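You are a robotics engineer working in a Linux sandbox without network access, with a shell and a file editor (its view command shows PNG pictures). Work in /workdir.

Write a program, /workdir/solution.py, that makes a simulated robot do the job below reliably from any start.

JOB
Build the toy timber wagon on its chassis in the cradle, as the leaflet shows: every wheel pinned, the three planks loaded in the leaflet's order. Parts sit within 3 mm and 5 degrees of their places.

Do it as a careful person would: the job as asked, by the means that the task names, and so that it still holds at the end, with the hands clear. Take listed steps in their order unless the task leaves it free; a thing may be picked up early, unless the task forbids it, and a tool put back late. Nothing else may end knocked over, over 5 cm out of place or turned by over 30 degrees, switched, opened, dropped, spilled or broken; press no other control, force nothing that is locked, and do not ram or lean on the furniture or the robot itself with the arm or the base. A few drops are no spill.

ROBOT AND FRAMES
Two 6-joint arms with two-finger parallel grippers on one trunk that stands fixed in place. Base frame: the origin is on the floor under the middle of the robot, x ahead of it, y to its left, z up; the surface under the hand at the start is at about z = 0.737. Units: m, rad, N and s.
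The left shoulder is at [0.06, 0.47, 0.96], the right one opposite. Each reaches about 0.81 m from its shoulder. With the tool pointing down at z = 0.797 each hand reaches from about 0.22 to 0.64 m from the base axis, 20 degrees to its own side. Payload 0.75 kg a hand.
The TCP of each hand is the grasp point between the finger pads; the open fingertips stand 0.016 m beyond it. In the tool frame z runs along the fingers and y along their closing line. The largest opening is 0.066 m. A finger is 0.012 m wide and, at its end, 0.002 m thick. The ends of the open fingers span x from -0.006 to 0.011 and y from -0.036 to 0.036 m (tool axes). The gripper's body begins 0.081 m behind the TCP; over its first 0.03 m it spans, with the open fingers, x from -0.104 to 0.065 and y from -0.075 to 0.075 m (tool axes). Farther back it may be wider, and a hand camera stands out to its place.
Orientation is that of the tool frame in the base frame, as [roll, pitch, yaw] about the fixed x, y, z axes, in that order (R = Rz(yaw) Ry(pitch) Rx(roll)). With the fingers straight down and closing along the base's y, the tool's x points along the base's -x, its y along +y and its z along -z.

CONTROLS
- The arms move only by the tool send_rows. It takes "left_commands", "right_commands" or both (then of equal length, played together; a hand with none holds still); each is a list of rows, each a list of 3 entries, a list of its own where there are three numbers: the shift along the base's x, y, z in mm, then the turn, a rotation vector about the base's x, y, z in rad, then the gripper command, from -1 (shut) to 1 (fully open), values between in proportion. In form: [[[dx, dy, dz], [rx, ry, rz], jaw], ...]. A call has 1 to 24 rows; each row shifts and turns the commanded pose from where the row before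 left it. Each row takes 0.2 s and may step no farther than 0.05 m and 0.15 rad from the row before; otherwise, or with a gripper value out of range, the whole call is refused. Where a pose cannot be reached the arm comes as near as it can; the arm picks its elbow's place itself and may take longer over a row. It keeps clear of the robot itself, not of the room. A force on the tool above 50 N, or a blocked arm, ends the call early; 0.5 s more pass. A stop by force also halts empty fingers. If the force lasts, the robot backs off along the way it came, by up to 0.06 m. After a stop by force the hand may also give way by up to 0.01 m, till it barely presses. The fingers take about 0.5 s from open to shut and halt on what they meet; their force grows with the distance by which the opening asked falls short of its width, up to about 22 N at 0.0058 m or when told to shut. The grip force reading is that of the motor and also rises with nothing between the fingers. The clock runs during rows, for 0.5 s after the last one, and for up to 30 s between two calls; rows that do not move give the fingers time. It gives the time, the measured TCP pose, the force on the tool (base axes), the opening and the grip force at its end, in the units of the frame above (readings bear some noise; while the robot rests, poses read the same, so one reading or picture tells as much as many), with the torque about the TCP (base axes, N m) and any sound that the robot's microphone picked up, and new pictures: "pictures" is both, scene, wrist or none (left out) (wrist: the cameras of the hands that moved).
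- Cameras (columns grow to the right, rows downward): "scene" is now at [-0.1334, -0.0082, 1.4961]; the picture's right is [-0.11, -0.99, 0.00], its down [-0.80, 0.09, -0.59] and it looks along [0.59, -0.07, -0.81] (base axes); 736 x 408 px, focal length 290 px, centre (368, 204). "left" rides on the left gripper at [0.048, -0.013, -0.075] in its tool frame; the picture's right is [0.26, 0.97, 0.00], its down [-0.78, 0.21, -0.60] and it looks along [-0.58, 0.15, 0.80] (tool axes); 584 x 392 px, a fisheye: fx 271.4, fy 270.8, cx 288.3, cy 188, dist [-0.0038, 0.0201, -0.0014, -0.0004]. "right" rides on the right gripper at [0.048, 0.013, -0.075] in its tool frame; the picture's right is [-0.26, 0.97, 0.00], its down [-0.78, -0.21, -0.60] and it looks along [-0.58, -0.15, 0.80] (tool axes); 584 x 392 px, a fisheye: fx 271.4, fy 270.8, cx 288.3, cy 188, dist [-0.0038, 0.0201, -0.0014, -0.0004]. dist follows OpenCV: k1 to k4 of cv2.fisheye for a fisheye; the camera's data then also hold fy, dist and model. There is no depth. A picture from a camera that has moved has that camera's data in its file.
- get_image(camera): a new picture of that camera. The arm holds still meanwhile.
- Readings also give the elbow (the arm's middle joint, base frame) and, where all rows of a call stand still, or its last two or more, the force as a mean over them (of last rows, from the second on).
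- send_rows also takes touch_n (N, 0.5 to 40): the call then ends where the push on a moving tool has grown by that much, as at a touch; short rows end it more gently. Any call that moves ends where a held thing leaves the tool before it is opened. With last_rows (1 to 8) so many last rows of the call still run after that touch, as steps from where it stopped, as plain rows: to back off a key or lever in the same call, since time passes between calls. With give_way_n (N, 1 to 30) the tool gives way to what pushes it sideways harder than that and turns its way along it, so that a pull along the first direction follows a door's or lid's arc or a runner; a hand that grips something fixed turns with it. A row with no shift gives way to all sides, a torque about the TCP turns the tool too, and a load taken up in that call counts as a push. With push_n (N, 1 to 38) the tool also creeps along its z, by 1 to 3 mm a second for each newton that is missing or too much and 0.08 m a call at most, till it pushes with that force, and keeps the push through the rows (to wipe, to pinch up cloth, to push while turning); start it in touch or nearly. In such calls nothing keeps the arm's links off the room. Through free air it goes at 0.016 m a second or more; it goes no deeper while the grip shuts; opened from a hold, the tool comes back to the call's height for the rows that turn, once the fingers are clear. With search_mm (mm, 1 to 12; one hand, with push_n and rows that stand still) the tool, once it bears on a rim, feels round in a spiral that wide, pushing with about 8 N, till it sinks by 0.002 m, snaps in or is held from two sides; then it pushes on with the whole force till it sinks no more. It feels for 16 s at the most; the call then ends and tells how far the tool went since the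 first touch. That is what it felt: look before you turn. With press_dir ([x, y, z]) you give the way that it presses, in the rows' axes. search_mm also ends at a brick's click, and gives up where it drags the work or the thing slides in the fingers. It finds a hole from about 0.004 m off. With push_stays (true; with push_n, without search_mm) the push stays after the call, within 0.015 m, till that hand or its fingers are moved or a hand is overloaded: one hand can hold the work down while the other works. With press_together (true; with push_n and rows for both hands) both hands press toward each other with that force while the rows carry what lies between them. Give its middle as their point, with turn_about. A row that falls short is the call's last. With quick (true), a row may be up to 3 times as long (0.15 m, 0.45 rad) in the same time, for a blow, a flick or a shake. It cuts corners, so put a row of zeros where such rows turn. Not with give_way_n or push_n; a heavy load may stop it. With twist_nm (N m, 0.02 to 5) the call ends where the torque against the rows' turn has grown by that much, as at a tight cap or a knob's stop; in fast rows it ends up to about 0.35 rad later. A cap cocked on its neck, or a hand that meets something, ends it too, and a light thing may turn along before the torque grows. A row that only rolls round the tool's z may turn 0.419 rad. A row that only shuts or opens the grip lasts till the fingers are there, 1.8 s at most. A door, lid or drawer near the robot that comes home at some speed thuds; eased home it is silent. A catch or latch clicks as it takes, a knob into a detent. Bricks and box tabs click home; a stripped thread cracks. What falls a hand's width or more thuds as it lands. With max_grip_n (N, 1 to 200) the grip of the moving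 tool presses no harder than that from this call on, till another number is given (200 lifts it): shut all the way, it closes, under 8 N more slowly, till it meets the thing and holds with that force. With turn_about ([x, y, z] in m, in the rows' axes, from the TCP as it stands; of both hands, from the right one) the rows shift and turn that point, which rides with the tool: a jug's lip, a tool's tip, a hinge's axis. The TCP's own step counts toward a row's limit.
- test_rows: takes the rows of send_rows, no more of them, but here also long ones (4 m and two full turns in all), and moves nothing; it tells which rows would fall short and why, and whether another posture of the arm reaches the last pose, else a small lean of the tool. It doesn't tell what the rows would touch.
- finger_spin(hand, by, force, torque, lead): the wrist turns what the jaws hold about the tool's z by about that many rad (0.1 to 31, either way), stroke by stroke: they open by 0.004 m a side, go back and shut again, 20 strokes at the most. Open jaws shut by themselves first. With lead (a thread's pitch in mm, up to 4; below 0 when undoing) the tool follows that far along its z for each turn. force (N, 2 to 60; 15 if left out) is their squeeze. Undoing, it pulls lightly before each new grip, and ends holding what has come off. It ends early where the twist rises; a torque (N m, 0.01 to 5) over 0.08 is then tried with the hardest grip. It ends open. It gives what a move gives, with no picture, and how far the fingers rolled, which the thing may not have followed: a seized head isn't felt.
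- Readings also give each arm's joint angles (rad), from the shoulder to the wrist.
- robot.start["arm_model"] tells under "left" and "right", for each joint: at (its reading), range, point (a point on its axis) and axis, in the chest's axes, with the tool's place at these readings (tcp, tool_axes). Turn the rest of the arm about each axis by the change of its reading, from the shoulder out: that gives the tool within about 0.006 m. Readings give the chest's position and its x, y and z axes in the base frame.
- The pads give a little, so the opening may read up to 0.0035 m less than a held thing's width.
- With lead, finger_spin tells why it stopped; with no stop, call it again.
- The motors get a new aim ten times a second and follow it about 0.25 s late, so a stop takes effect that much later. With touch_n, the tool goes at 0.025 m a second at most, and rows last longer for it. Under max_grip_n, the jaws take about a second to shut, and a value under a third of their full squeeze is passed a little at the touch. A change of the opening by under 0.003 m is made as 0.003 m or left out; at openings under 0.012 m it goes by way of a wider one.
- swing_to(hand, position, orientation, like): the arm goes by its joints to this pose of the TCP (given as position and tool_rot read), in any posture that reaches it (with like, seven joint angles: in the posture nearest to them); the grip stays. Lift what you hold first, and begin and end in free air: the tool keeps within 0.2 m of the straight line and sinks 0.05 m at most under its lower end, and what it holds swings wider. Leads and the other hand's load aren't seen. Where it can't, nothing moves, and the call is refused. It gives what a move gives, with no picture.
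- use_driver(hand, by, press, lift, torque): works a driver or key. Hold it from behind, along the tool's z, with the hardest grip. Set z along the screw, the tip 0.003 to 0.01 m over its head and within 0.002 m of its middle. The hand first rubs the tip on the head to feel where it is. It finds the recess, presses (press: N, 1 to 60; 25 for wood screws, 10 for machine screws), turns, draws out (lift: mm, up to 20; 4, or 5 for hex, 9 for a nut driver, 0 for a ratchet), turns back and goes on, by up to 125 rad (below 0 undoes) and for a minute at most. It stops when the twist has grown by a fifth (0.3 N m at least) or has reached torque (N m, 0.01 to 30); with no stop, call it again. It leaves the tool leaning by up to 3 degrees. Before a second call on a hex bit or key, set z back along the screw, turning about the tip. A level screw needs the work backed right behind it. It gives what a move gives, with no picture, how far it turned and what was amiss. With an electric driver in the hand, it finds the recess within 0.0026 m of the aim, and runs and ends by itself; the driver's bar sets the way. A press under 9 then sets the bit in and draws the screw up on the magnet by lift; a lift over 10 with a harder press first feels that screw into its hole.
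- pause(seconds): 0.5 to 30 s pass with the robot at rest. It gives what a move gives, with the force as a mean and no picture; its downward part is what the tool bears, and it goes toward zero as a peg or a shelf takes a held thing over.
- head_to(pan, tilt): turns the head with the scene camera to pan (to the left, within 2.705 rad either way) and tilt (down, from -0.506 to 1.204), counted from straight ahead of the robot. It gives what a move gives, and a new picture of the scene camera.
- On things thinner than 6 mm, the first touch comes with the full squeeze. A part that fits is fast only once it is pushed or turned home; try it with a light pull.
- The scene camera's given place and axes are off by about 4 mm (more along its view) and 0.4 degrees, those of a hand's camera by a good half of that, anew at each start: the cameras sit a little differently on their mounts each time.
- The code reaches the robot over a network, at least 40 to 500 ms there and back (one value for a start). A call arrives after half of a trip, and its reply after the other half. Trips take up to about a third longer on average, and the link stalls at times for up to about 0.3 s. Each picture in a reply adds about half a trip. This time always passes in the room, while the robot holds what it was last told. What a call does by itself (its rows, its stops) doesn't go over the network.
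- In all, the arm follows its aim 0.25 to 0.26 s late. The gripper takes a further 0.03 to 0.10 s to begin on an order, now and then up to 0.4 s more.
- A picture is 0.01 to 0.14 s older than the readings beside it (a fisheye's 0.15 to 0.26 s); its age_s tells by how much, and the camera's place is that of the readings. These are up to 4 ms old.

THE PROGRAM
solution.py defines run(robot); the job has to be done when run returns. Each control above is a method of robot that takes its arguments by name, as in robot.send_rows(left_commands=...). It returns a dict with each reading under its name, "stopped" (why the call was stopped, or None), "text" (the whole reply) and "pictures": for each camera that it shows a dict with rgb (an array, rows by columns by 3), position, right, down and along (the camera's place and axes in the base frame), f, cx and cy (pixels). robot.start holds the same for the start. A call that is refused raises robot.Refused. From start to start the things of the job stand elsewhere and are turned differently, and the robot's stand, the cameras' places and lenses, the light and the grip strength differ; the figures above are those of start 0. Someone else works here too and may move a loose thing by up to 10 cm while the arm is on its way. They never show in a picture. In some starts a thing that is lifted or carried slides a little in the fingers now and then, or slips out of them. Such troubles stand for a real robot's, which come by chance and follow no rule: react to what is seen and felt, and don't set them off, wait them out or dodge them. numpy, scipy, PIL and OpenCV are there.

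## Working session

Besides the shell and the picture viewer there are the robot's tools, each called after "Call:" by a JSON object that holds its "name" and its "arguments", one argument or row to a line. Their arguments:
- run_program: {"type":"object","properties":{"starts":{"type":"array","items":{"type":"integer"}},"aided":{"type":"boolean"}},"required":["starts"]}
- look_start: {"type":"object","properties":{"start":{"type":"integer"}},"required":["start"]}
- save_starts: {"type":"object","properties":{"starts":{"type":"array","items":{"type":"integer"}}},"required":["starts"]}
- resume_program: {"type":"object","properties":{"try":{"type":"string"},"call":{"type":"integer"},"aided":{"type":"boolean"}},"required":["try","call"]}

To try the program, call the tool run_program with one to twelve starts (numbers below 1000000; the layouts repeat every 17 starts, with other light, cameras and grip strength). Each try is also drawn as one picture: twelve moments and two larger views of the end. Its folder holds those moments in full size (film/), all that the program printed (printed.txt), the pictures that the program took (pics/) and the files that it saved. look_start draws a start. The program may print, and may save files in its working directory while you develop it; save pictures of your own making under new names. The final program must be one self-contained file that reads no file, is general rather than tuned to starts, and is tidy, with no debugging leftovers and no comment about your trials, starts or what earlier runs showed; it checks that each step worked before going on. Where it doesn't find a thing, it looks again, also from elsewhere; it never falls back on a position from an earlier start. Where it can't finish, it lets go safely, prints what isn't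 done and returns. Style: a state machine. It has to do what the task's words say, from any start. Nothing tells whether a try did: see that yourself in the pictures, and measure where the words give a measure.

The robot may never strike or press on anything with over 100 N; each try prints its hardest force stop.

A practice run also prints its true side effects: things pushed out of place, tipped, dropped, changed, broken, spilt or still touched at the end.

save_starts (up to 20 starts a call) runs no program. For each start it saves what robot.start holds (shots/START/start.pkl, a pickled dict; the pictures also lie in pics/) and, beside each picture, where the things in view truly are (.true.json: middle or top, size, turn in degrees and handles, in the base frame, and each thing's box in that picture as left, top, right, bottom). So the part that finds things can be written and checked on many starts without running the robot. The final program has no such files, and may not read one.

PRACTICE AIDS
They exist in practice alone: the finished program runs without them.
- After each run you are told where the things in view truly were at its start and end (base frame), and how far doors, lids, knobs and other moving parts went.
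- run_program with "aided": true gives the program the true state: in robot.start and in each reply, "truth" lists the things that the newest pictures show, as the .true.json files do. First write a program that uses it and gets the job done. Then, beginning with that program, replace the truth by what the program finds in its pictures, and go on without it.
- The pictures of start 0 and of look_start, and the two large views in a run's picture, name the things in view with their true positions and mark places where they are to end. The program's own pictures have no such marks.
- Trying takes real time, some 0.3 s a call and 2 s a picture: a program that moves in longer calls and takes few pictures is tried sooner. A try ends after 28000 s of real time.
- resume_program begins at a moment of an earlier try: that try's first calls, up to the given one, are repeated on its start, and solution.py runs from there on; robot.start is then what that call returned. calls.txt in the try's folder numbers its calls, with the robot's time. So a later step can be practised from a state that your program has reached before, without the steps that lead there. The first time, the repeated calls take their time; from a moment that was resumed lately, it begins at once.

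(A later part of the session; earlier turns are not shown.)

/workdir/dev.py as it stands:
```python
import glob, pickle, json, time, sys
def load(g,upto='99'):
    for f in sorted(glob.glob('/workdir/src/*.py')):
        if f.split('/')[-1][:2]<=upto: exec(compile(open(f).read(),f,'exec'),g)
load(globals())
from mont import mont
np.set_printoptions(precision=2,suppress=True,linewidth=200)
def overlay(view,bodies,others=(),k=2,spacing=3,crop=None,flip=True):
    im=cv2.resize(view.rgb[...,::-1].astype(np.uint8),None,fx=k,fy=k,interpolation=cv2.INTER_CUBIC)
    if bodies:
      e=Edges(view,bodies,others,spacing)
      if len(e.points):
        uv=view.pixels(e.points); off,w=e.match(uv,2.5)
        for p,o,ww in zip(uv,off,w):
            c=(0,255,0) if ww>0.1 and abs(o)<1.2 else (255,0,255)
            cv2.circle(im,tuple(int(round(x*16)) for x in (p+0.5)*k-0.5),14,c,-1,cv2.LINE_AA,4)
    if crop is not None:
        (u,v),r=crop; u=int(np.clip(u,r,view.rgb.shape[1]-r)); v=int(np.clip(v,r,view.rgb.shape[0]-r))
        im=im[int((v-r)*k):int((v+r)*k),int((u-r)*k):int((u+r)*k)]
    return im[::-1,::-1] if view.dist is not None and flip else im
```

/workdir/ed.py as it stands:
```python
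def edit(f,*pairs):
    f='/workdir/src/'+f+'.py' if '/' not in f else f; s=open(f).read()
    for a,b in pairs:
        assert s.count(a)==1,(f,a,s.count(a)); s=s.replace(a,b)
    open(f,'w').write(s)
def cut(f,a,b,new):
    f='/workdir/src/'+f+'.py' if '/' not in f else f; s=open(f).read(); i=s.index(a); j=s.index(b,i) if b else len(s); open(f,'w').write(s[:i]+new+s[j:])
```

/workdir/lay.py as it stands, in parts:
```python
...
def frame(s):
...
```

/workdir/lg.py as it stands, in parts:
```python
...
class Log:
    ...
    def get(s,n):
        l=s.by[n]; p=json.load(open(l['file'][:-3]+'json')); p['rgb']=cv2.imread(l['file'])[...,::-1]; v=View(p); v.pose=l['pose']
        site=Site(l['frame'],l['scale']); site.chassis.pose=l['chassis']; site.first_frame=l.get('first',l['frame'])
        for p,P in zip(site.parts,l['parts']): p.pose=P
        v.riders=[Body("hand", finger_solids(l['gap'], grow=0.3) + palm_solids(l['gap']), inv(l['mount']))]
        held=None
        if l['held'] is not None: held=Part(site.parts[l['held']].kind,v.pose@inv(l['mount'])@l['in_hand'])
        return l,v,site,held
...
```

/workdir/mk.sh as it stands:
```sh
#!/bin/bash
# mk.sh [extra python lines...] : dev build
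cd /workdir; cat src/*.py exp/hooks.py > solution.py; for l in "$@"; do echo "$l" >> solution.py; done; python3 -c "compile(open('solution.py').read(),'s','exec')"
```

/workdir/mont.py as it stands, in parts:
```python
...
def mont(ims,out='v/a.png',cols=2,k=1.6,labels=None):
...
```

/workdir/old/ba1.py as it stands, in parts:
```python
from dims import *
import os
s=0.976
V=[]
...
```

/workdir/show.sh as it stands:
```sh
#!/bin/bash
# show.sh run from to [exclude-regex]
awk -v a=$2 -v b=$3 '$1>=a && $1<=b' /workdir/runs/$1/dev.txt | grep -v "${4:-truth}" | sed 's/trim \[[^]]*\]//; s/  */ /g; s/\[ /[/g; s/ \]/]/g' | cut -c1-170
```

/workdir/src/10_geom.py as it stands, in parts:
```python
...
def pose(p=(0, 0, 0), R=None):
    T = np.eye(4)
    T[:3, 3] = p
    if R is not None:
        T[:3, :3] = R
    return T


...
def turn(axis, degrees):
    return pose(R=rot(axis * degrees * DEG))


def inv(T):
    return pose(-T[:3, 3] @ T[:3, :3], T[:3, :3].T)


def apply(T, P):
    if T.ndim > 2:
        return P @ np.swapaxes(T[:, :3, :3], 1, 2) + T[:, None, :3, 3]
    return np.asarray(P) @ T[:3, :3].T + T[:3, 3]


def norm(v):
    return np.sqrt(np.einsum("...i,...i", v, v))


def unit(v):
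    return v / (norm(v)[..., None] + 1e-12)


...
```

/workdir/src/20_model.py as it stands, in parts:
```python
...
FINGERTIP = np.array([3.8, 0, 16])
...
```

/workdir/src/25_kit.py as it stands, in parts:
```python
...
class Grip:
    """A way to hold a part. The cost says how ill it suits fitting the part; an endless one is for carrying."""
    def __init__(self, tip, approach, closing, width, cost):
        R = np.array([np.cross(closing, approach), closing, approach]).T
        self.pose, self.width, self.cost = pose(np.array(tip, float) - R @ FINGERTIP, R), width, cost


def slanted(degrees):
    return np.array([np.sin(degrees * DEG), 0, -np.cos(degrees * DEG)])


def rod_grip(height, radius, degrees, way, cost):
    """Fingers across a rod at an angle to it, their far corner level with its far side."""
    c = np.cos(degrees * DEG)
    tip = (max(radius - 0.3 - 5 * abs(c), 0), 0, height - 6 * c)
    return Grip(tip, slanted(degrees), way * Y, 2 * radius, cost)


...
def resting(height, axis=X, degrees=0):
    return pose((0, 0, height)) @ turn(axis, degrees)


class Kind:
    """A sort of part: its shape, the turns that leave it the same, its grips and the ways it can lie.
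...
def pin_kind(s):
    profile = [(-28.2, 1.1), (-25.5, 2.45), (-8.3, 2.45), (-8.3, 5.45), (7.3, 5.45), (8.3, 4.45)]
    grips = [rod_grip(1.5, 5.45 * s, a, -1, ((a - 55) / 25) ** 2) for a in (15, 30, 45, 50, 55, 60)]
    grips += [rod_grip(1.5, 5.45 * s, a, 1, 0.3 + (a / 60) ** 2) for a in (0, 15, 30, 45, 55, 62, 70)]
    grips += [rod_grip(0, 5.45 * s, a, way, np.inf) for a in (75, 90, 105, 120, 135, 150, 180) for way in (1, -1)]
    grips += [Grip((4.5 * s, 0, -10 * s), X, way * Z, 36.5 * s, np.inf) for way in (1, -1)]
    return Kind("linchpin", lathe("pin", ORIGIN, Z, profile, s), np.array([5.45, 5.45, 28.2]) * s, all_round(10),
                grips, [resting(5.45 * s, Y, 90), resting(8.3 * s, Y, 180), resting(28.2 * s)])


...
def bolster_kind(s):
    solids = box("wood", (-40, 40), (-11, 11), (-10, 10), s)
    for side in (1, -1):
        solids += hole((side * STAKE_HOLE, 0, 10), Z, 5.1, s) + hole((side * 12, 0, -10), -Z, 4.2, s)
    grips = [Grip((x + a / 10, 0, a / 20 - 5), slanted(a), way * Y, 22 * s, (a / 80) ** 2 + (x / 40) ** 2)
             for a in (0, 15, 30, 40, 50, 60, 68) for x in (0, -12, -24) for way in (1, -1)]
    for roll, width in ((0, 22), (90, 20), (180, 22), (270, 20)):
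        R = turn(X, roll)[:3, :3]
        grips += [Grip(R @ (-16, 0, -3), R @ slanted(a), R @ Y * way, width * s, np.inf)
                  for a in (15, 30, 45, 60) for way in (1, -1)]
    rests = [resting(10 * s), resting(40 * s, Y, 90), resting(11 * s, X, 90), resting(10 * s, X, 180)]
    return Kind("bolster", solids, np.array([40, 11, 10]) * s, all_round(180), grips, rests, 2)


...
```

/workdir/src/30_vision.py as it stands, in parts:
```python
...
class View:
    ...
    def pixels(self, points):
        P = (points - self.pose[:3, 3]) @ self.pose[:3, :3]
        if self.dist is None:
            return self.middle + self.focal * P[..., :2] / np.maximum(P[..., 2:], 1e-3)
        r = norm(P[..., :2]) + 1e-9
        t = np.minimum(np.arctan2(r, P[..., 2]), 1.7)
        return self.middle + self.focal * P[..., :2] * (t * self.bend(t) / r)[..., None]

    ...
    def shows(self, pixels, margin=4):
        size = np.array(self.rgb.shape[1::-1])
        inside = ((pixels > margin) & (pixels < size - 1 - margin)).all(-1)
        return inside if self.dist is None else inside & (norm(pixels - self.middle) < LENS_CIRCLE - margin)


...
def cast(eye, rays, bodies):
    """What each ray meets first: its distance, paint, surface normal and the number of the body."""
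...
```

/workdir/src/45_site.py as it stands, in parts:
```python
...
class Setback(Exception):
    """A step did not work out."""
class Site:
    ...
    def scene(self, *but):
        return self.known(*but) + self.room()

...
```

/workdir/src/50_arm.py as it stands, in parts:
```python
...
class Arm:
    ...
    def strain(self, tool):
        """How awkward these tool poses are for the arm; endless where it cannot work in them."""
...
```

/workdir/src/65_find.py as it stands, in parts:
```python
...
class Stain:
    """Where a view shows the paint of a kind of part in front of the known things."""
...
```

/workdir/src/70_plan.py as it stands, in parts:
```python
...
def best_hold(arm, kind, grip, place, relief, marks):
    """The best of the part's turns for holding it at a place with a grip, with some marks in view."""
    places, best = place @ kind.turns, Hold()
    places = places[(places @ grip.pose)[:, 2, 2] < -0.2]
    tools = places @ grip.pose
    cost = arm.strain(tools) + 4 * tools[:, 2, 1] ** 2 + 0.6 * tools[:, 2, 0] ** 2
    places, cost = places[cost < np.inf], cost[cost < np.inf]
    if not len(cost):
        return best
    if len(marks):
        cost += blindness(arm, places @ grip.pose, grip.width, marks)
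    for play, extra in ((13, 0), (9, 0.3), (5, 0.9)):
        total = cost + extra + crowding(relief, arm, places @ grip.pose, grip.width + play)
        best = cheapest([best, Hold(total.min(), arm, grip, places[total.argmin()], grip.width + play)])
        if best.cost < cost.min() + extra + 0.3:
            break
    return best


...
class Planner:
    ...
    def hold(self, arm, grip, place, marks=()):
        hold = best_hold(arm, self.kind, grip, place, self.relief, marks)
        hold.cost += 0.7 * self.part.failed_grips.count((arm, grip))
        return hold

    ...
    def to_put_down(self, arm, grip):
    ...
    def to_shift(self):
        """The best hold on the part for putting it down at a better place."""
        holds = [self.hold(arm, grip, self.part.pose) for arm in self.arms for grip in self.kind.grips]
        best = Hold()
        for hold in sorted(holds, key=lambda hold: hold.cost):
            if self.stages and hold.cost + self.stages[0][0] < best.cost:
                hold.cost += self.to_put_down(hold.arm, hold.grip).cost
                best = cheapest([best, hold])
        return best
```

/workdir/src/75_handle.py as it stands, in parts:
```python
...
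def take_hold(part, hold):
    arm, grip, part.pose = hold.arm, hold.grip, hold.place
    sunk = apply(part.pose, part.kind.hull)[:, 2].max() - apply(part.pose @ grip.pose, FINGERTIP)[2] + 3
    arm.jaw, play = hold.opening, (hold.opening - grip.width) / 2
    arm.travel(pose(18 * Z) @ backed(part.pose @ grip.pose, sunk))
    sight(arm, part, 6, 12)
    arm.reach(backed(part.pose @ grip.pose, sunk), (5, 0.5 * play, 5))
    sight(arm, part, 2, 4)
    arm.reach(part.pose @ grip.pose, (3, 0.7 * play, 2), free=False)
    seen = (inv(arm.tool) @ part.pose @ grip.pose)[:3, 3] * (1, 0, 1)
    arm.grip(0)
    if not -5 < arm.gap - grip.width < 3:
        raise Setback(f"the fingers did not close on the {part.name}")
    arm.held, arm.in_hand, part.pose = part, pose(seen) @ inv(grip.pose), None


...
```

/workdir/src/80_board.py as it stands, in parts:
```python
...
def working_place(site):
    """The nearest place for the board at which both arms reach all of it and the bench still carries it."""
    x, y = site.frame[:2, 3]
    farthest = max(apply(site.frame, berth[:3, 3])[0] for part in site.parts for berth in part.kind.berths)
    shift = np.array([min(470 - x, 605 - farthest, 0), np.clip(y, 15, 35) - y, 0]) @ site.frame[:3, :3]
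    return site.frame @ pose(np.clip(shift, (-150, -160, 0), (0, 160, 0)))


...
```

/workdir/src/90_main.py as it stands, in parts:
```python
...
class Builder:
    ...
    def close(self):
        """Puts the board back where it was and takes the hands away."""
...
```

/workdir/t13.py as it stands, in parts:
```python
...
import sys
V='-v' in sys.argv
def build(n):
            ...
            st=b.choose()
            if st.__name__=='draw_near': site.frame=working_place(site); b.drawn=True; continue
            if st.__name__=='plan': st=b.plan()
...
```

View /workdir/v/a.png

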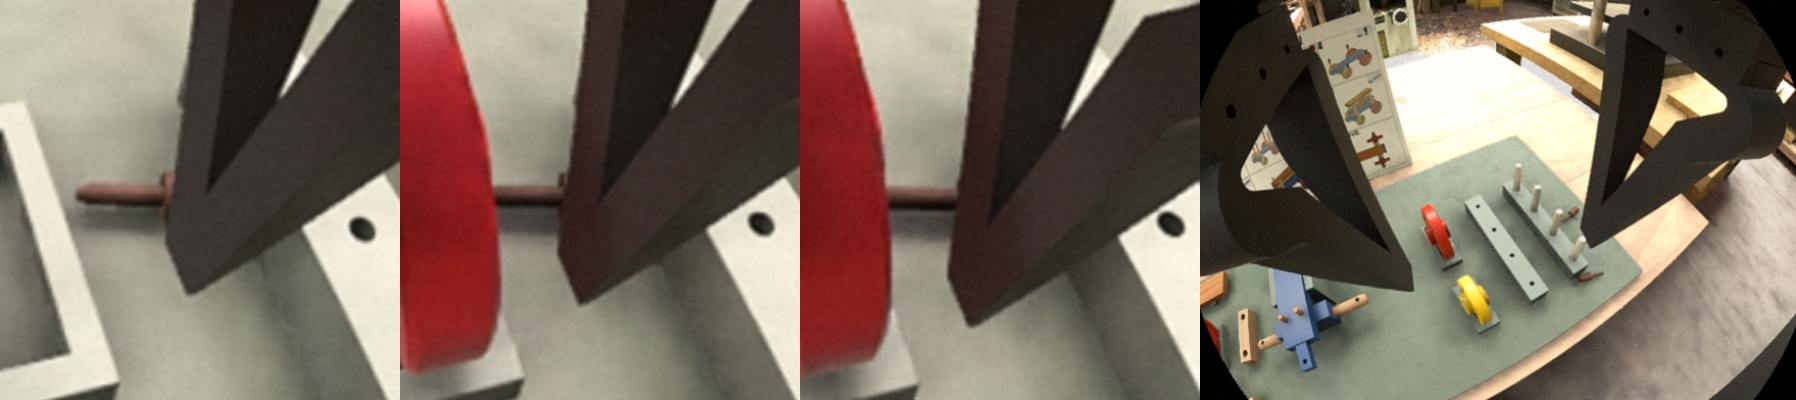

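```bash
cd /workdir && python3 - <<'E'
from ed import *
edit('25_kit',
('''        self.pose, self.width, self.cost = pose(np.array(tip, float) - R @ FINGERTIP, R), width, cost
''','''        self.pose, self.width, self.cost = pose(np.array(tip, float) - R @ FINGERTIP, R), width, cost
        self.closed = self

    def askew(self, degrees, width):
        """The hand comes rolled about the part's x axis, and the part turns to its pads as they close."""
        grip = copy.copy(self)
        grip.pose, grip.width, grip.cost = turn(X, degrees) @ self.pose, width, np.inf
        return grip
'''),
('''    tip = (max(radius - 0.3 - 5 * abs(c), 0), 0, height - 6 * c)''','''    tip = (max(max(radius, 3.8) - 0.3 - 5 * abs(c), 0), 0, height - 6 * c)'''),
('''    return Kind("linchpin"''','''    grips += [rod_grip(h * s, 2.45 * s, a, way, np.inf) for h in (-15, -21) for a in (75, 90, 105) for way in (1, -1)]
    return Kind("linchpin"'''),
('''    rests = [resting(10 * s), resting(40 * s, Y, 90)''','''        grips += [Grip(R @ (0, 0, -2), -R @ Z, R @ Y * way, width * s, 0).askew(a, 27.5 * s)
                  for a in (20, -20) for way in (1, -1)]
    rests = [resting(10 * s), resting(40 * s, Y, 90)'''))
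edit('70_plan',("hold.cost += self.to_put_down(hold.arm, hold.grip).cost","hold.cost += self.to_put_down(hold.arm, hold.grip.closed).cost"),
("    cost = arm.strain(tools) + 4 * tools[:, 2, 1] ** 2 + 0.6 * tools[:, 2, 0] ** 2\n","    cost = arm.strain(tools) + 4 * tools[:, 2, 1] ** 2 + 0.6 * tools[:, 2, 0] ** 2 + (grip.width < 6)\n"))
edit('75_handle',("    if not -5 < arm.gap - grip.width < 3:\n        raise Setback(f\"the fingers did not close on the {part.name}\")\n    arm.held, arm.in_hand, part.pose = part, pose(seen) @ inv(grip.pose), None",
"    if not max(grip.closed.width - 5, 1) < arm.gap < grip.width + 3:\n        raise Setback(f\"the fingers did not close on the {part.name}\")\n    arm.held, arm.in_hand, part.pose = part, pose(seen) @ inv(grip.closed.pose), None"))
edit('/workdir/t13.py',("site.frame=working_place(site);","site.frame=working_place(site); site.frame[0,3]=min(site.frame[0,3],max(XW,site.first_frame[0,3]-150));"),("V='-v' in sys.argv","import os\nV='-v' in sys.argv; XW=float(os.environ.get('XW',999))"))
E
(OMP_NUM_THREADS=1 python3 t13.py 0 1 2 4 5 8 9 11 13 14 > /tmp/a.txt 2>&1 &) ; XW=425 OMP_NUM_THREADS=1 python3 t13.py 0 1 2 4 5 8 9 11 13 14 > /tmp/b.txt 2>&1; sleep 10; cat /tmp/a.txt /tmp/b.txt
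```

```text
0 wR0:1 wL0:1 wR0:1 wL0:0 lR3:1 lR12:5 lR17~1 lL3:1 lR21~5 lL4:2 bL10~3 bR23:2 bL9:0 sR3:2 sR7:1 sR2:0 sR1:0 pL13:1 pL13:1 pL15:1 20s
1 lR15~1 bR4~0 wR0:1 wL0:1 wR0:1 wL0:0 lR4:2 lR11:5 lL30~4 lL4:1 lR28~8 lL12:4 bR24:2 bL8:0 sR3:1 sR2:1 sR2:0 sR1:0 pL9:1 pL13:1 pL13:2 21s
2 bL5~0 wR0:1 wL0:1 wR0:1 wL0:0 lR4:1 lR3:1 lR27~1 lL3:1 lR40~3 lL3:1 bL13:1 bL6:0 sR3:2 sR3:1 sR2:0 sR1:0 pL9:1 pL13:1 pL13:1 19s
4 wR0:1 wL0:1 wR0:1 wL0:0 lR5:2 lR12:4 lR27~2 lL4:1 lR40~4 lL4:1 bR14:2 bL6:0 sR7:1 sR2:1 sR2:0 sR1:0 pL9:1 pL13:1 pL12:2 19s
5 lR8~1 bL11~1 wR0:1 wL0:1 wR0:2 wL0:0 lR4:1 lR3:3 lR27~1 lL4:1 lR15~1 lL4:1 bL27:2 bR13:1 sR4:3 sR8:1 sR2:1 sR2:0 pL9:1 pL13:1 pL15:1 17s
8 lL8~1 bR4~1 wR0:1 wL0:1 wR0:1 wL0:1 lR5:2 lR3:3 lR28~5 lL12:4 lR5~8 lL11:3 bR21:2 bL12:1 sR3:2 sR2:1 sR2:0 sR1:0 pL13:2 pL13:1 pL15:2 19s
9 wR0:1 wL0:1 wR0:2 wL0:0 lR4:1 lR12:4 lR27~2 lL3:1 lR27~3 lL4:1 bL11:2 bR19:1 sR4:3 sR3:2 sR2:0 sR2:0 pL12:2 pL13:1 pL19:1 19s
11 wR0:1 wL0:1 wR0:1 wL0:1 lR4:1 lR10:2 lR27~1 lL3:1 lR15~2 lL4:1 bL28:2 bR50~2 bR12:1 sR3:2 sR7:1 sR2:0 sR1:0 pL13:2 pL13:1 pL19:1 15s
13 lR27~2 wR0:1 wL0:1 wR0:2 wL0:0 lR4:1 lR4:1 lL27~1 lL3:1 lR27~7 lL3:3 bL20:2 bL7:0 sR4:3 sR3:1 sR2:1 sR2:0 pL13:1 pL13:1 pL15:1 20s
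14 bR5~1 lR28~1 wR0:1 wL0:1 wR0:1 wL0:0 lR5:1 lR4:1 lR28~4 lL4:2 lR39~6 lL4:1 bR22:3 bL8:0 sR3:2 sR7:1 sR2:0 sR1:0 pL13:1 pL13:1 pL19:1 18s
0 wR0:1 wL0:1 wR0:0 wL0:0 lR3:1 lR12:4 lR27~1 lL3:1 lR21~3 lL4:2 bL17:2 bL6:0 sR3:1 sR2:1 sR2:0 sR1:0 pL9:1 pL13:1 pL13:1 18s
1 lR15~1 bR2~0 wR0:1 wL0:1 wR0:0 wL0:0 lR4:2 lR28~1 lR3:1 lL30~3 lL4:1 lR27~7 lL12:4 bR16:2 bL6:0 sR7:1 sR2:1 sR2:0 sR1:0 pL9:1 pL13:1 pL13:1 23s
2 bL5~0 wR0:1 wL0:1 wR0:1 wL0:0 lR4:1 lR3:1 lR27~1 lL3:1 lR40~3 lL4:1 bL13:1 bL6:0 sR3:2 sR3:1 sR2:0 sR1:0 pL7:1 pL13:1 pL13:1 18s
4 wR0:1 wL0:1 wR0:0 wL0:0 lR5:2 lR12:4 lR27~3 lL4:2 lR40~5 lL4:2 bR14:2 bL6:0 sR7:1 sR2:0 sR2:0 sR1:0 pL9:1 pL13:1 pL12:1 19s
5 lR8~1 bL11~0 wR0:1 wL0:1 wR0:1 wL0:0 lR4:1 lR4:3 lR27~1 lL4:1 lR27~2 lL4:1 bL14:1 bR9:1 sR3:2 sR7:1 sR2:0 sR1:0 pL7:1 pL13:1 pL13:1 18s
8 lL8~1 bR4~0 wR0:1 wL0:1 wR0:0 wL0:0 lR4:1 lR3:3 lR16~1 lL4:1 lR15~2 lL3:1 bR21:1 bR9:1 sR3:1 sR2:0 sR2:0 sR1:0 pL9:1 pL13:1 pL13:1 19s
9 wR0:1 wL0:1 wR0:1 wL0:0 lR4:1 lR12:4 lR27~1 lL3:1 lR28~2 lL4:2 bL9:1 bR13:1 sR3:2 sR3:1 sR2:0 sR1:0 pL7:1 pL13:1 pL13:1 16s
11 wR0:1 wL0:1 wR0:0 wL0:0 lR4:1 lR10:2 lR27~1 lL4:1 lR27~2 lL4:1 bL22:2 bR51~1 bR8:0 sR3:1 sR2:1 sR2:0 sR1:0 pL9:1 pL13:1 pL13:1 16s
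13 lR28~1 wR0:1 wL0:1 wR0:1 wL0:0 lR5:1 lR4:3 lL27~1 lL3:1 lR27~6 lL3:3 bL15:1 bL8:0 sR3:2 sR7:1 sR2:0 sR1:0 pL7:1 pL13:1 pL13:1 17s
14 bR5~0 lR28~1 wR0:1 wL0:1 wR0:0 wL0:0 lR5:1 lR4:1 lR11~3 lL4:1 lR39~5 lL4:1 bR17:2 bL6:0 sR3:1 sR2:1 sR2:0 sR1:0 pL9:1 pL13:1 pL13:1 20s
```

```bash
cd /workdir && python3 - <<'E'
from ed import *
edit('80_board',('''    shift = np.array([min(470 - x, 605 - farthest, 0), np.clip(y, 15, 35) - y, 0]) @ site.frame[:3, :3]
''','''    nearer = max(x - np.clip(x - 110, 435, 470), farthest - 605, 0)
    shift = np.array([-nearer, np.clip(y, 15, 35) - y, 0]) @ site.frame[:3, :3]
'''))
E
./mk.sh
```

```text
(no output)
```

Call:
{"name": "run_program", "arguments": {
  "starts": [0,1,2,5,8,13,14],
  "aided": true
}}

```text
start 0: the program ran to its end; ended at 1321 s after 602 calls; force stops 0; side effects: none; picture: runs/014_start0/film.png
truly, at the start (base frame, m): small wheel middle [0.488, 0.114, 0.776], turned -143.0 degrees; linchpin middle [0.502, -0.325, 0.769], turned 80.0 degrees; small wheel middle [0.446, -0.269, 0.776], turned -143.0 degrees; linchpin middle [0.394, -0.131, 0.754], turned 161.0 degrees; large wheel middle [0.582, 0.103, 0.784], turned -6.0 degrees; linchpin middle [0.692, -0.244, 0.75], turned 76.0 degrees; large wheel middle [0.539, -0.279, 0.784], turned -6.0 degrees; linchpin middle [0.641, -0.294, 0.754], turned 96.0 degrees; wagon bolster middle [0.428, -0.036, 0.758], turned 102.0 degrees; wagon bolster middle [0.433, 0.056, 0.758], turned -21.0 degrees; wagon stake middle [0.417, -0.393, 0.787], turned -96.0 degrees; wagon stake middle [0.459, -0.398, 0.787], turned -96.0 degrees; wagon stake middle [0.501, -0.403, 0.787], turned -96.0 degrees; wagon stake middle [0.543, -0.408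, 0.787], turned -96.0 degrees; dark toy plank middle [0.544, 0.188, 0.762], turned -96.0 degrees; pale toy plank middle [0.552, 0.261, 0.762], turned -96.0 degrees
truly, at the end (base frame, m): small wheel middle [0.525, -0.024, 0.778], turned -5.0 degrees; small wheel middle [0.515, -0.131, 0.778], turned -5.0 degrees; large wheel middle [0.652, -0.036, 0.785], turned -5.0 degrees; large wheel middle [0.642, -0.141, 0.785], turned -5.0 degrees; linchpin middle [0.512, -0.149, 0.783], turned -170.0 degrees; wagon bolster middle [0.647, -0.089, 0.819], turned 86.0 degrees; wagon bolster middle [0.52, -0.077, 0.819], turned 83.0 degrees; wagon stake middle [0.517, -0.103, 0.845], turned -154.0 degrees; wagon stake middle [0.523, -0.05, 0.845], turned -130.0 degrees; wagon stake middle [0.645, -0.115, 0.845], turned -144.0 degrees; wagon stake middle [0.648, -0.062, 0.845], turned -174.0 degrees; dark toy plank middle [0.584, -0.081, 0.834], turned 85.0 degrees; pale toy plank middle [0.582, -0.081, 0.846], turned 84.0 degrees; reddish toy plank middle [0.582, -0.081, 0.857], turned 84.0 degrees
Setback: the rear bolster does not go in
The wagon is built.
seated 17 calls 602 clock 1321 cpu 140

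start 1: the program ran to its end; ended at 1413 s after 557 calls; force stops 0; side effects: none; picture: runs/014_start1/film.png
truly, at the start (base frame, m): small wheel middle [0.485, 0.211, 0.789], turned -11.0 degrees; linchpin middle [0.449, -0.441, 0.754], turned 53.0 degrees; small wheel middle [0.41, -0.177, 0.789], turned -11.0 degrees; linchpin middle [0.467, -0.219, 0.766], turned 67.0 degrees; large wheel middle [0.58, 0.193, 0.797], turned -11.0 degrees; linchpin middle [0.405, -0.341, 0.766], turned 74.0 degrees; large wheel middle [0.505, -0.195, 0.797], turned -11.0 degrees; linchpin middle [0.351, -0.319, 0.766], turned 27.0 degrees; wagon bolster middle [0.415, 0.063, 0.77], turned -120.0 degrees; wagon bolster middle [0.593, -0.159, 0.77], turned 63.0 degrees; wagon stake middle [0.371, -0.302, 0.8], turned -101.0 degrees; wagon stake middle [0.414, -0.31, 0.8], turned -101.0 degrees; wagon stake middle [0.456, -0.318, 0.8], turned -101.0 degrees; wagon stake middle [0.499, -0.326, 0.8], turned -101.0 degrees; dark toy plank middle [0.548, 0.282, 0.774], turned -101.0 degrees; pale toy plank middle [0.562, 0.356, 0.774], turned -101.0 degrees
truly, at the end (base frame, m): small wheel middle [0.51, 0.061, 0.791], turned 169.0 degrees; linchpin middle [0.449, -0.441, 0.754], turned 53.0 degrees; small wheel middle [0.489, -0.048, 0.791], turned -11.0 degrees; linchpin middle [0.614, -0.092, 0.804], turned 11.0 degrees; large wheel middle [0.638, 0.035, 0.798], turned -11.0 degrees; large wheel middle [0.618, -0.071, 0.798], turned -11.0 degrees; linchpin middle [0.485, -0.067, 0.796], turned 146.0 degrees; wagon bolster middle [0.408, 0.065, 0.77], turned -120.0 degrees; wagon bolster middle [0.382, -0.106, 0.77], turned 124.0 degrees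; wagon stake middle [0.364, -0.3, 0.8], turned -101.0 degrees; wagon stake middle [0.407, -0.309, 0.8], turned -101.0 degrees; wagon stake middle [0.449, -0.317, 0.8], turned -101.0 degrees; wagon stake middle [0.492, -0.325, 0.8], turned -101.0 degrees; dark toy plank middle [0.543, 0.284, 0.774], turned -101.0 degrees; pale toy plank middle [0.559, 0.358, 0.774], turned -101.0 degrees; reddish toy plank middle [0.689, 0.235, 0.774], turned -12.0 degrees
Not done: front left linchpin, rear bolster, front bolster, rear left stake, rear right stake, front left stake, front right stake, dark plank, pale plank, reddish plank
seated 7 calls 557 clock 1413 cpu 172

start 2: the program ran to its end; ended at 2011 s after 870 calls; force stops 0; side effects: none; picture: runs/014_start2/film.png
truly, at the start (base frame, m): small wheel middle [0.295, 0.328, 0.776], turned 15.0 degrees; linchpin middle [0.274, 0.128, 0.753], turned -127.0 degrees; small wheel middle [0.395, -0.05, 0.776], turned 15.0 degrees; linchpin middle [0.39, -0.198, 0.753], turned 174.0 degrees; large wheel middle [0.387, 0.353, 0.783], turned 15.0 degrees; linchpin middle [0.482, 0.059, 0.753], turned -18.0 degrees; large wheel middle [0.487, -0.025, 0.783], turned 15.0 degrees; linchpin middle [0.485, -0.209, 0.753], turned 27.0 degrees; wagon bolster middle [0.279, 0.254, 0.757], turned -149.0 degrees; wagon bolster middle [0.401, 0.283, 0.757], turned 11.0 degrees; wagon stake middle [0.414, -0.178, 0.787], turned -75.0 degrees; wagon stake middle [0.456, -0.167, 0.787], turned -75.0 degrees; wagon stake middle [0.497, -0.156, 0.787], turned -75.0 degrees; wagon stake middle [0.539, -0.145, 0.787], turned -75.0 degrees; dark toy plank middle [0.321, 0.419, 0.761], turned -75.0 degrees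; pale toy plank middle [0.302, 0.491, 0.761], turned -75.0 degrees
truly, at the end (base frame, m): small wheel middle [0.386, 0.076, 0.777], turned 15.0 degrees; linchpin middle [0.507, 0.129, 0.79], turned 48.0 degrees; small wheel middle [0.414, -0.029, 0.777], turned 15.0 degrees; linchpin middle [0.381, 0.096, 0.783], turned 20.0 degrees; large wheel middle [0.512, 0.108, 0.785], turned 15.0 degrees; linchpin middle [0.544, -0.016, 0.79], turned -154.0 degrees; large wheel middle [0.539, 0.005, 0.785], turned 15.0 degrees; wagon bolster middle [0.4, 0.024, 0.819], turned 104.0 degrees; wagon bolster middle [0.525, 0.057, 0.819], turned 103.0 degrees; wagon stake middle [0.407, -0.003, 0.845], turned 3.0 degrees; wagon stake middle [0.393, 0.05, 0.845], turned 3.0 degrees; wagon stake middle [0.532, 0.029, 0.845], turned 25.0 degrees; wagon stake middle [0.519, 0.083, 0.845], turned -110.0 degrees; dark toy plank middle [0.465, 0.039, 0.835], turned 105.0 degrees; pale toy plank middle [0.465, 0.039, 0.846], turned 105.0 degrees; reddish toy plank middle [0.464, 0.041, 0.857], turned 105.0 degrees
Setback: the right arm cannot go straight there
Setback: stopped in row 8 (left hand): the held thing left the tool; the commanded pose is now the measured one
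Setback: the reddish plank does not go in
Setback: the dark plank is not where it was
Setback: the dark plank is not where it was
seated 16 calls 870 clock 2010 cpu 221

start 5: the program ran to its end; ended at 1317 s after 519 calls; force stops 0; side effects: wagon pin2 on the floor; picture: runs/014_start5/film.png
truly, at the start (base frame, m): small wheel middle [0.429, 0.262, 0.786], turned 0.0 degrees; linchpin middle [0.424, -0.308, 0.763], turned -48.0 degrees; small wheel middle [0.428, -0.134, 0.786], turned 0.0 degrees; linchpin middle [0.372, -0.317, 0.763], turned 124.0 degrees; large wheel middle [0.526, 0.262, 0.794], turned 0.0 degrees; linchpin middle [0.336, 0.013, 0.764], turned -132.0 degrees; large wheel middle [0.525, -0.134, 0.794], turned 0.0 degrees; linchpin middle [0.594, -0.113, 0.763], turned -160.0 degrees; wagon bolster middle [0.5, 0.206, 0.767], turned 161.0 degrees; wagon bolster middle [0.362, -0.236, 0.767], turned 56.0 degrees; wagon stake middle [0.413, -0.264, 0.797], turned -90.0 degrees; wagon stake middle [0.457, -0.264, 0.797], turned -90.0 degrees; wagon stake middle [0.5, -0.264, 0.797], turned -90.0 degrees; wagon stake middle [0.544, -0.264, 0.797], turned -90.0 degrees; dark toy plank middle [0.478, 0.344, 0.771], turned -90.0 degrees; pale toy plank middle [0.478, 0.419, 0.771], turned -90.0 degrees
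truly, at the end (base frame, m): small wheel middle [0.482, 0.114, 0.788], turned 0.0 degrees; linchpin middle [0.482, -0.015, 0.793], turned 170.0 degrees; small wheel middle [0.481, 0.005, 0.787], turned 0.0 degrees; large wheel middle [0.613, 0.113, 0.795], turned 0.0 degrees; linchpin middle [0.285, 0.014, 0.011], turned -99.0 degrees; large wheel middle [0.612, 0.005, 0.795], turned 0.0 degrees; linchpin middle [0.613, -0.016, 0.801], turned -80.0 degrees; wagon bolster middle [0.387, 0.11, 0.767], turned -135.0 degrees; wagon bolster middle [0.355, -0.24, 0.767], turned 56.0 degrees; wagon stake middle [0.406, -0.268, 0.797], turned -91.0 degrees; wagon stake middle [0.449, -0.268, 0.797], turned -91.0 degrees; wagon stake middle [0.493, -0.268, 0.797], turned -93.0 degrees; wagon stake middle [0.536, -0.268, 0.797], turned -96.0 degrees; dark toy plank middle [0.471, 0.34, 0.771], turned -90.0 degrees; pale toy plank middle [0.472, 0.415, 0.771], turned -90.0 degrees; reddish toy plank middle [0.623, 0.32, 0.771], turned -1.0 degrees
Not done: front left linchpin, rear bolster, front bolster, rear left stake, rear right stake, front left stake, front right stake, dark plank, pale plank, reddish plank
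seated 7 calls 519 clock 1317 cpu 155

start 8: the program ran to its end; ended at 1408 s after 508 calls; force stops 0; side effects: wagon pin3 on the floor; picture: runs/014_start8/film.png
truly, at the start (base frame, m): small wheel middle [0.494, 0.145, 0.78], turned -10.0 degrees; linchpin middle [0.342, -0.331, 0.758], turned 85.0 degrees; small wheel middle [0.428, -0.23, 0.78], turned -10.0 degrees; linchpin middle [0.463, -0.203, 0.758], turned 98.0 degrees; large wheel middle [0.586, 0.128, 0.788], turned -10.0 degrees; linchpin middle [0.379, -0.314, 0.758], turned -91.0 degrees; large wheel middle [0.519, -0.247, 0.788], turned -10.0 degrees; linchpin middle [0.371, -0.061, 0.759], turned 150.0 degrees; wagon bolster middle [0.362, -0.245, 0.762], turned 76.0 degrees; wagon bolster middle [0.495, -0.168, 0.762], turned 2.0 degrees; wagon stake middle [0.392, -0.352, 0.791], turned -100.0 degrees; wagon stake middle [0.433, -0.359, 0.791], turned -100.0 degrees; wagon stake middle [0.474, -0.366, 0.791], turned -100.0 degrees; wagon stake middle [0.516, -0.373, 0.791], turned -100.0 degrees; dark toy plank middle [0.554, 0.214, 0.766], turned -100.0 degrees; pale toy plank middle [0.566, 0.286, 0.766], turned -100.0 degrees
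truly, at the end (base frame, m): small wheel middle [0.525, 0.001, 0.781], turned -10.0 degrees; linchpin middle [0.504, -0.123, 0.787], turned -117.0 degrees; small wheel middle [0.507, -0.105, 0.781], turned -10.0 degrees; linchpin middle [0.627, -0.145, 0.794], turned -123.0 degrees; large wheel middle [0.65, -0.022, 0.789], turned -10.0 degrees; large wheel middle [0.631, -0.125, 0.789], turned -10.0 degrees; wagon bolster middle [0.361, -0.243, 0.762], turned 76.0 degrees; wagon bolster middle [0.41, -0.16, 0.762], turned 125.0 degrees; wagon stake middle [0.39, -0.35, 0.791], turned -100.0 degrees; wagon stake middle [0.432, -0.357, 0.791], turned -100.0 degrees; wagon stake middle [0.473, -0.365, 0.791], turned -100.0 degrees; wagon stake middle [0.514, -0.372, 0.791], turned -100.0 degrees; dark toy plank middle [0.552, 0.216, 0.766], turned -100.0 degrees; pale toy plank middle [0.566, 0.287, 0.766], turned -100.0 degrees; reddish toy plank middle [0.693, 0.172, 0.766], turned -10.0 degrees
Not done: front left linchpin, rear bolster, front bolster, rear left stake, rear right stake, front left stake, front right stake, dark plank, pale plank, reddish plank
seated 7 calls 508 clock 1408 cpu 144

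start 13: the program ran to its end; ended at 1423 s after 602 calls; force stops 1, the hardest at 53 N; side effects: none; picture: runs/014_start13/film.png
truly, at the start (base frame, m): small wheel middle [0.399, 0.289, 0.787], turned -44.0 degrees; linchpin middle [0.553, -0.199, 0.763], turned -78.0 degrees; small wheel middle [0.436, -0.116, 0.787], turned -44.0 degrees; linchpin middle [0.346, 0.084, 0.763], turned 116.0 degrees; large wheel middle [0.498, 0.298, 0.795], turned -119.0 degrees; linchpin middle [0.41, -0.295, 0.763], turned -119.0 degrees; large wheel middle [0.535, -0.107, 0.795], turned -119.0 degrees; linchpin middle [0.565, -0.013, 0.763], turned 81.0 degrees; wagon bolster middle [0.333, 0.165, 0.768], turned 111.0 degrees; wagon bolster middle [0.369, -0.016, 0.768], turned 158.0 degrees; wagon stake middle [0.433, -0.251, 0.798], turned -85.0 degrees; wagon stake middle [0.478, -0.247, 0.798], turned -85.0 degrees; wagon stake middle [0.522, -0.243, 0.798], turned -85.0 degrees; wagon stake middle [0.567, -0.239, 0.798], turned -85.0 degrees; dark toy plank middle [0.441, 0.378, 0.772], turned -85.0 degrees; pale toy plank middle [0.434, 0.455, 0.772], turned -85.0 degrees
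truly, at the end (base frame, m): small wheel middle [0.462, 0.137, 0.788], turned -175.0 degrees; linchpin middle [0.539, -0.212, 0.763], turned -79.0 degrees; small wheel middle [0.471, 0.024, 0.788], turned 5.0 degrees; large wheel middle [0.597, 0.147, 0.796], turned 5.0 degrees; large wheel middle [0.606, 0.035, 0.796], turned 5.0 degrees; linchpin middle [0.607, 0.015, 0.802], turned 117.0 degrees; wagon bolster middle [0.322, 0.156, 0.768], turned 111.0 degrees; wagon bolster middle [0.389, 0.032, 0.768], turned 152.0 degrees; wagon stake middle [0.417, -0.262, 0.798], turned -88.0 degrees; wagon stake middle [0.461, -0.258, 0.798], turned -94.0 degrees; wagon stake middle [0.506, -0.255, 0.798], turned -89.0 degrees; wagon stake middle [0.551, -0.251, 0.798], turned -94.0 degrees; dark toy plank middle [0.434, 0.368, 0.772], turned -86.0 degrees; pale toy plank middle [0.43, 0.445, 0.772], turned -86.0 degrees; reddish toy plank middle [0.593, 0.359, 0.772], turned 3.0 degrees; plywood panel middle [0.579, -0.782, 0.818], turned -83.0 degrees
Setback: no way was found to fit the front left linchpin
Setback: no way was found to fit the front left linchpin
Setback: no way was found to fit the front left linchpin
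Setback: no way was found to fit the front left linchpin
Setback: no way was found to fit the front left linchpin
Setback: no way was found to fit the front left linchpin
Setback: no way was found to fit the front left linchpin
Setback: no way was found to fit the front left linchpin
Setback: no way was found to fit the front left linchpin
Setback: no way was found to fit the front left linchpin
Setback: no way was found to fit the front left linchpin
Setback: no way was found to fit the front left linchpin
Setback: no way was found to fit the front left linchpin
Setback: no way was found to fit the front left linchpin
Setback: no way was found to fit the front left linchpin
Setback: no way was found to fit the front left linchpin
Setback: stopped in row 16 (right hand): the force on the tool passed its limit at 53 N (the readings are from after the stop); the commanded pose is now the measured one
Not done: front left linchpin, rear bolster, front bolster, rear left stake, rear right stake, front left stake, front right stake, dark plank, pale plank, reddish plank
seated 7 calls 602 clock 1423 cpu 188

start 14: the program ran to its end; ended at 2007 s after 769 calls; force stops 0; side effects: none; picture: runs/014_start14/film.png
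truly, at the start (base frame, m): small wheel middle [0.394, 0.161, 0.774], turned -3.0 degrees; linchpin middle [0.471, -0.281, 0.75], turned -19.0 degrees; small wheel middle [0.371, -0.238, 0.774], turned -3.0 degrees; linchpin middle [0.544, -0.183, 0.75], turned 6.0 degrees; large wheel middle [0.492, 0.156, 0.782], turned -169.0 degrees; linchpin middle [0.479, -0.412, 0.75], turned -10.0 degrees; large wheel middle [0.469, -0.244, 0.782], turned -169.0 degrees; wagon bolster middle [0.435, -0.167, 0.755], turned -11.0 degrees; wagon bolster middle [0.322, -0.044, 0.755], turned -150.0 degrees; wagon stake middle [0.349, -0.369, 0.785], turned -93.0 degrees; wagon stake middle [0.393, -0.372, 0.785], turned -93.0 degrees; wagon stake middle [0.437, -0.374, 0.785], turned -93.0 degrees; wagon stake middle [0.481, -0.377, 0.785], turned -93.0 degrees; dark toy plank middle [0.448, 0.241, 0.759], turned -93.0 degrees; pale toy plank middle [0.452, 0.317, 0.759], turned -93.0 degrees; reddish toy plank middle [0.6, 0.213, 0.759], turned -3.0 degrees
truly, at the end (base frame, m): small wheel middle [0.405, 0.076, 0.775], turned -3.0 degrees; small wheel middle [0.399, -0.038, 0.775], turned 177.0 degrees; linchpin middle [0.531, -0.064, 0.789], turned 143.0 degrees; large wheel middle [0.538, 0.067, 0.783], turned -3.0 degrees; large wheel middle [0.532, -0.044, 0.783], turned -3.0 degrees; wagon bolster middle [0.397, -0.109, 0.756], turned -3.0 degrees; wagon bolster middle [0.535, 0.011, 0.819], turned -93.0 degrees; wagon stake middle [0.309, -0.309, 0.785], turned -93.0 degrees; wagon stake middle [0.353, -0.312, 0.785], turned -93.0 degrees; wagon stake middle [0.397, -0.314, 0.785], turned -93.0 degrees; wagon stake middle [0.441, -0.316, 0.785], turned -93.0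 degrees; dark toy plank middle [0.404, 0.302, 0.759], turned -93.0 degrees; pale toy plank middle [0.408, 0.378, 0.759], turned -93.0 degrees; reddish toy plank middle [0.557, 0.274, 0.759], turned -3.0 degrees; ash egg cup middle [0.46, 0.808, 0.754], turned -93.0 degrees
Setback: no way was found to fit the front bolster
Setback: no way was found to fit the front bolster
Setback: no way was found to fit the front bolster
Setback: no way was found to fit the front bolster
Setback: no way was found to fit the front bolster
Setback: no way was found to fit the front bolster
Setback: no way was found to fit the front bolster
Setback: no way was found to fit the front bolster
seated 8 calls 769 clock 2007 cpu 227
```

View /workdir/runs/014_start0/film.png

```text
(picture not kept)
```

```bash
cd /workdir; for s in 1 5 8; do echo "--- $s"; ./show.sh 014_start$s 0 400 | grep "ident linch\|== search\|draw_near\|heard" | cut -c1-110 | head -24; done
```

```text
--- 1
38 ident linchpin 12 0.92 [-41.2 -226.5 5.1] tilt 89 true-seen [1.6 -3. -0.5] tilt 90
38 ident linchpin 12 0.87 [-61. -360.6 5.1] tilt 89 true-seen [-54.9 8.5 -0.4] tilt 90
38 ident linchpin 12 0.88 [-121.6 -355.3 5.2] tilt 89 true-seen [2.1 -3.6 -0.6] tilt 90
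38 ident linchpin 12 0.93 [-41.2 -226.5 5.1] tilt 89 true-seen [1.6 -3. -0.5] tilt 90
38 ident linchpin 12 0.47 [-121.2 349.8 5.2] tilt 89 true-seen [85.5 -573.4 -0.5] tilt 90
38 ident linchpin 12 0.50 [-16.1 -26.9 13.4] tilt 91 true-seen [-5.4 -208.6 -8.9] tilt 90
38 ident linchpin 12 0.48 [-205.1 -443.4 -11.] tilt 89 true-seen [78.8 82.5 15.7] tilt 90
42 ident linchpin 2 0.92 [-41.4 -226.5 5.5] tilt 90 true-seen [1.7 -2.9 -0.8] tilt 90
46 ident linchpin 2 0.87 [-121.6 -355.4 5.] tilt 89 true-seen [2.1 -3.5 -0.3] tilt 90
50 ident linchpin 2 0.90 [-60.9 -360.5 5.2] tilt 89 true-seen [2.1 -3.2 -0.5] tilt 90
54 ident linchpin 2 0.41 [-25.2 -11.8 18.3] tilt 50 true-seen [-9.6 -213.9 -7.5] tilt 90
64 ident linchpin 2 0.45 [-115.9 353. 5.3] tilt 90 true-seen [82.1 -575.5 -0.6] tilt 90
64 == search clock 182 cpu 40 board [0. 0. 0.]
93 ident linchpin 1 0.42 [-202.6 323.1 -10.] tilt 82 true-seen [173. -545. 15.9] tilt 90
93 ident linchpin 1 0.45 [-202.4 290.7 -10.9] tilt 90 true-seen [173.4 -531.7 15.5] tilt 90
99 ident linchpin 1 0.44 [-7.9 331.2 9.1] tilt 164 true-seen [-19.9 -561.8 -13.7] tilt 90
105 ident linchpin 1 0.62 [-109.8 353.5 5.3] tilt 90 true-seen [78.7 -575.3 -0.6] tilt 90
105 ident linchpin 1 0.60 [-204.3 384.8 -18.7] tilt 179 true-seen [174.1 -616.3 13.7] tilt 90
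105 ident linchpin 1 0.57 [-201.9 391.2 -11.] tilt 89 true-seen [172.6 -613.1 15.7] tilt 90
105 ident linchpin 1 0.52 [-202.1 85.5 -7.] tilt 116 true-seen [173.6 -325.4 7.4] tilt 90
109 ident linchpin 2 0.45 [-113.8 353.6 5.4] tilt 97 true-seen [81.5 -575.7 -1.9] tilt 90
133 ident linchpin 1 0.52 [-202.4 339.4 -8.] tilt 89 true-seen [77.3 -681.1 12.7] tilt 90
133 ident linchpin 1 0.54 [-205.2 393. 14.5] tilt 8 true-seen [78.4 -744.8 -0.3] tilt 90
133 ident linchpin 1 0.51 [-201.7 411.5 -8.] tilt 89 true-seen [75.1 -772.4 12.7] tilt 90
--- 5
37 ident linchpin 12 0.92 [-107.6 -379.2 5.3] tilt 90 true-seen [-2.3 -3.3 1.2] tilt 90
37 ident linchpin 12 0.92 [-107.6 -379.2 5.3] tilt 89 true-seen [-2.3 -3.3 1.2] tilt 90
37 ident linchpin 12 0.92 [66.2 -168.6 5.5] tilt 89 true-seen [-172.4 -198.2 1.] tilt 90
37 ident linchpin 12 0.88 [-144.9 -376.3 5.4] tilt 89 true-seen [-2. -3.2 1.1] tilt 90
37 ident linchpin 12 0.94 [66.3 -168.8 5.4] tilt 89 true-seen [-172.5 -198. 1.1] tilt 90
37 ident linchpin 12 0.54 [-17.8 274.4 5.3] tilt 90 true-seen [-179.8 -322.2 2.2] tilt 0
41 ident linchpin 2 0.91 [66.5 -168.6 5.4] tilt 89 true-seen [-3. -3.1 1.2] tilt 90
45 ident linchpin 2 0.92 [-107.7 -379.2 5.5] tilt 89 true-seen [-2.2 -3.3 1.] tilt 90
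49 ident linchpin 2 0.92 [-145.1 -376.5 5.3] tilt 89 true-seen [-1.8 -3. 1.2] tilt 90
54 == search clock 156 cpu 33 board [0. 0. 0.]
62 ident linchpin 1 0.55 [-189.6 -51.6 15.2] tilt 0 true-seen [-1.6 -3.4 2.] tilt 0
68 ident linchpin 1 0.58 [-25.5 335.8 5.5] tilt 90 true-seen [82.8 -515.5 1.1] tilt 90
78 ident linchpin 1 0.41 [-10.1 251.7 26.1] tilt 17 true-seen [-183.6 -308.2 -9.3] tilt 0
96 ident linchpin 1 0.60 [-107.1 355.9 5.3] tilt 89 true-seen [-83.9 -401.2 2.2] tilt 0
96 ident linchpin 1 0.52 [-204.6 391.8 -0.5] tilt 9 true-seen [12.6 -448.2 17.5] tilt 0
104 ident linchpin 2 0.42 [-203.4 406.3 -10.9] tilt 90 true-seen [13.3 -451.6 18.4] tilt 0
113 ident linchpin 1 0.45 [-206.8 -483.8 13.2] tilt 19 true-seen [49.6 101. 2.5] tilt 90
120 == draw_near clock 334 cpu 60 board [0. 0. 0.]
135 !! ['heard: thud'] {'stopped': None, 'heard': 'thud'}
342 == search clock 821 cpu 98 board [-90.6 -31.1 -0.1]
361 ident linchpin 1 0.45 [43.2 -43.3 62.8] tilt 89 true-seen [56.9 -42.3 -18.3] tilt 4
370 ident linchpin 1 0.52 [-8.6 328.2 28.2] tilt 14 true-seen [100.8 -258.2 25.6] tilt 4
374 ident linchpin 2 0.42 [-13.7 354. 5.3] tilt 90 true-seen [103.2 -274. 39.2] tilt 4
396 ident linchpin 1 0.43 [-117. 420.8 0.7] tilt 17 true-seen [209. -351.3 53.] tilt 4
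--- 8
39 ident linchpin 12 0.94 [-54.6 -155.3 5.2] tilt 90 true-seen [-7.6 5.3 2.4] tilt 90
39 ident linchpin 12 0.89 [-135.8 -284.3 5.1] tilt 90 true-seen [-7.5 5.8 2.5] tilt 90
39 ident linchpin 12 0.90 [-151.6 -305.1 5.1] tilt 90 true-seen [-6.6 5.7 2.5] tilt 90
39 ident linchpin 12 0.85 [-135.9 -284.3 5.3] tilt 90 true-seen [-7.5 5.8 2.3] tilt 90
39 ident linchpin 12 0.43 [-106.4 344.5 5.] tilt 89 true-seen [-81.2 -364.5 3.6] tilt 0
43 ident linchpin 2 0.93 [-54.7 -155.3 5.3] tilt 90 true-seen [-7.5 5.3 2.3] tilt 90
48 ident linchpin 2 0.89 [-151.9 -305.1 5.2] tilt 89 true-seen [-6.3 5.8 2.4] tilt 90
52 ident linchpin 2 0.92 [-135.7 -284.2 5.2] tilt 90 true-seen [-7.6 5.8 2.4] tilt 90
52 == search clock 159 cpu 33 board [0. 0. 0.]
77 ident linchpin 1 0.54 [-202.9 305.4 -11.] tilt 89 true-seen [132.3 -467.5 18.6] tilt 90
87 ident linchpin 1 0.40 [-2.6 343.6 5.1] tilt 90 true-seen [-69. -487.1 2.5] tilt 90
93 ident linchpin 1 0.46 [-203.1 559.3 -8.1] tilt 89 true-seen [15.3 -579.3 16.7] tilt 0
109 ident linchpin 1 0.53 [-202.8 176.6 -8.1] tilt 89 true-seen [15. -215.2 16.7] tilt 0
113 == draw_near clock 339 cpu 53 board [0. 0. 0.]
128 !! ['heard: thud, thud'] {'stopped': None, 'heard': 'thud, thud'}
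354 == search clock 921 cpu 96 board [-125.6 59.7 0.2]
376 ident linchpin 1 0.41 [-7.3 317.5 25.8] tilt 19 true-seen [87.9 -387.1 26.7] tilt 4
```

```bash
cd /workdir && cat > t29.py <<'E'
from lg import *
ims=[]
for run,c in (('014_start5',(336,13,764)),('014_start8',(371,-61,759)),('014_start1',(449,-441,754))):
    g=Log(run); L=[l for l in g.L if 'file' in l and l['n']<112]; site=g.get(L[-1]['n'])[2]; c=apply(inv(site.frame),np.array(c,float)); print(c)
    C=[]
    for l in L:
        _,v,s,_=g.get(l['n'])
        if v.shows(v.pixels(c),20) and cast(v.pose[:3,3],unit(c-v.pose[:3,3])[None],v.hand)[3][0]<0: C.append((norm(c-v.pose[:3,3]),l['n'],v,s))
    print([(int(d),n) for d,n,_,_ in sorted(C,key=first)])
    for d,n,v,s in sorted(C,key=first)[:3]:
        ims.append(overlay(v,[],k=3,crop=(v.pixels(c),40))); st=Stain(v,s.scene(),s.parts[-1].kind); w=copy.copy(v); w.rgb=np.dstack([st.like*255,st.telling*100,st.like*0]); ims.append(overlay(w,[],k=3,crop=(v.pixels(c),40)))
mont(ims,cols=6,k=1)
E
python3 t29.py
```

```text
[-191.22  -54.98    7.51]
[(162, 64), (164, 66), (233, 62), (292, 7), (338, 32), (343, 15), (357, 5), (365, 20), (402, 18), (419, 28), (497, 11)]
[-186.79  -29.29    8.62]
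[(225, 33), (251, 60), (276, 41), (306, 7), (341, 20), (359, 15), (365, 18), (369, 5), (394, 30), (512, 11)]
[  -6.45 -452.91   -7.33]
[(191, 48), (266, 50), (267, 96), (278, 57), (287, 11), (297, 59), (333, 42), (339, 102), (375, 90), (419, 9), (441, 5), (736, 20), (806, 28)]
```

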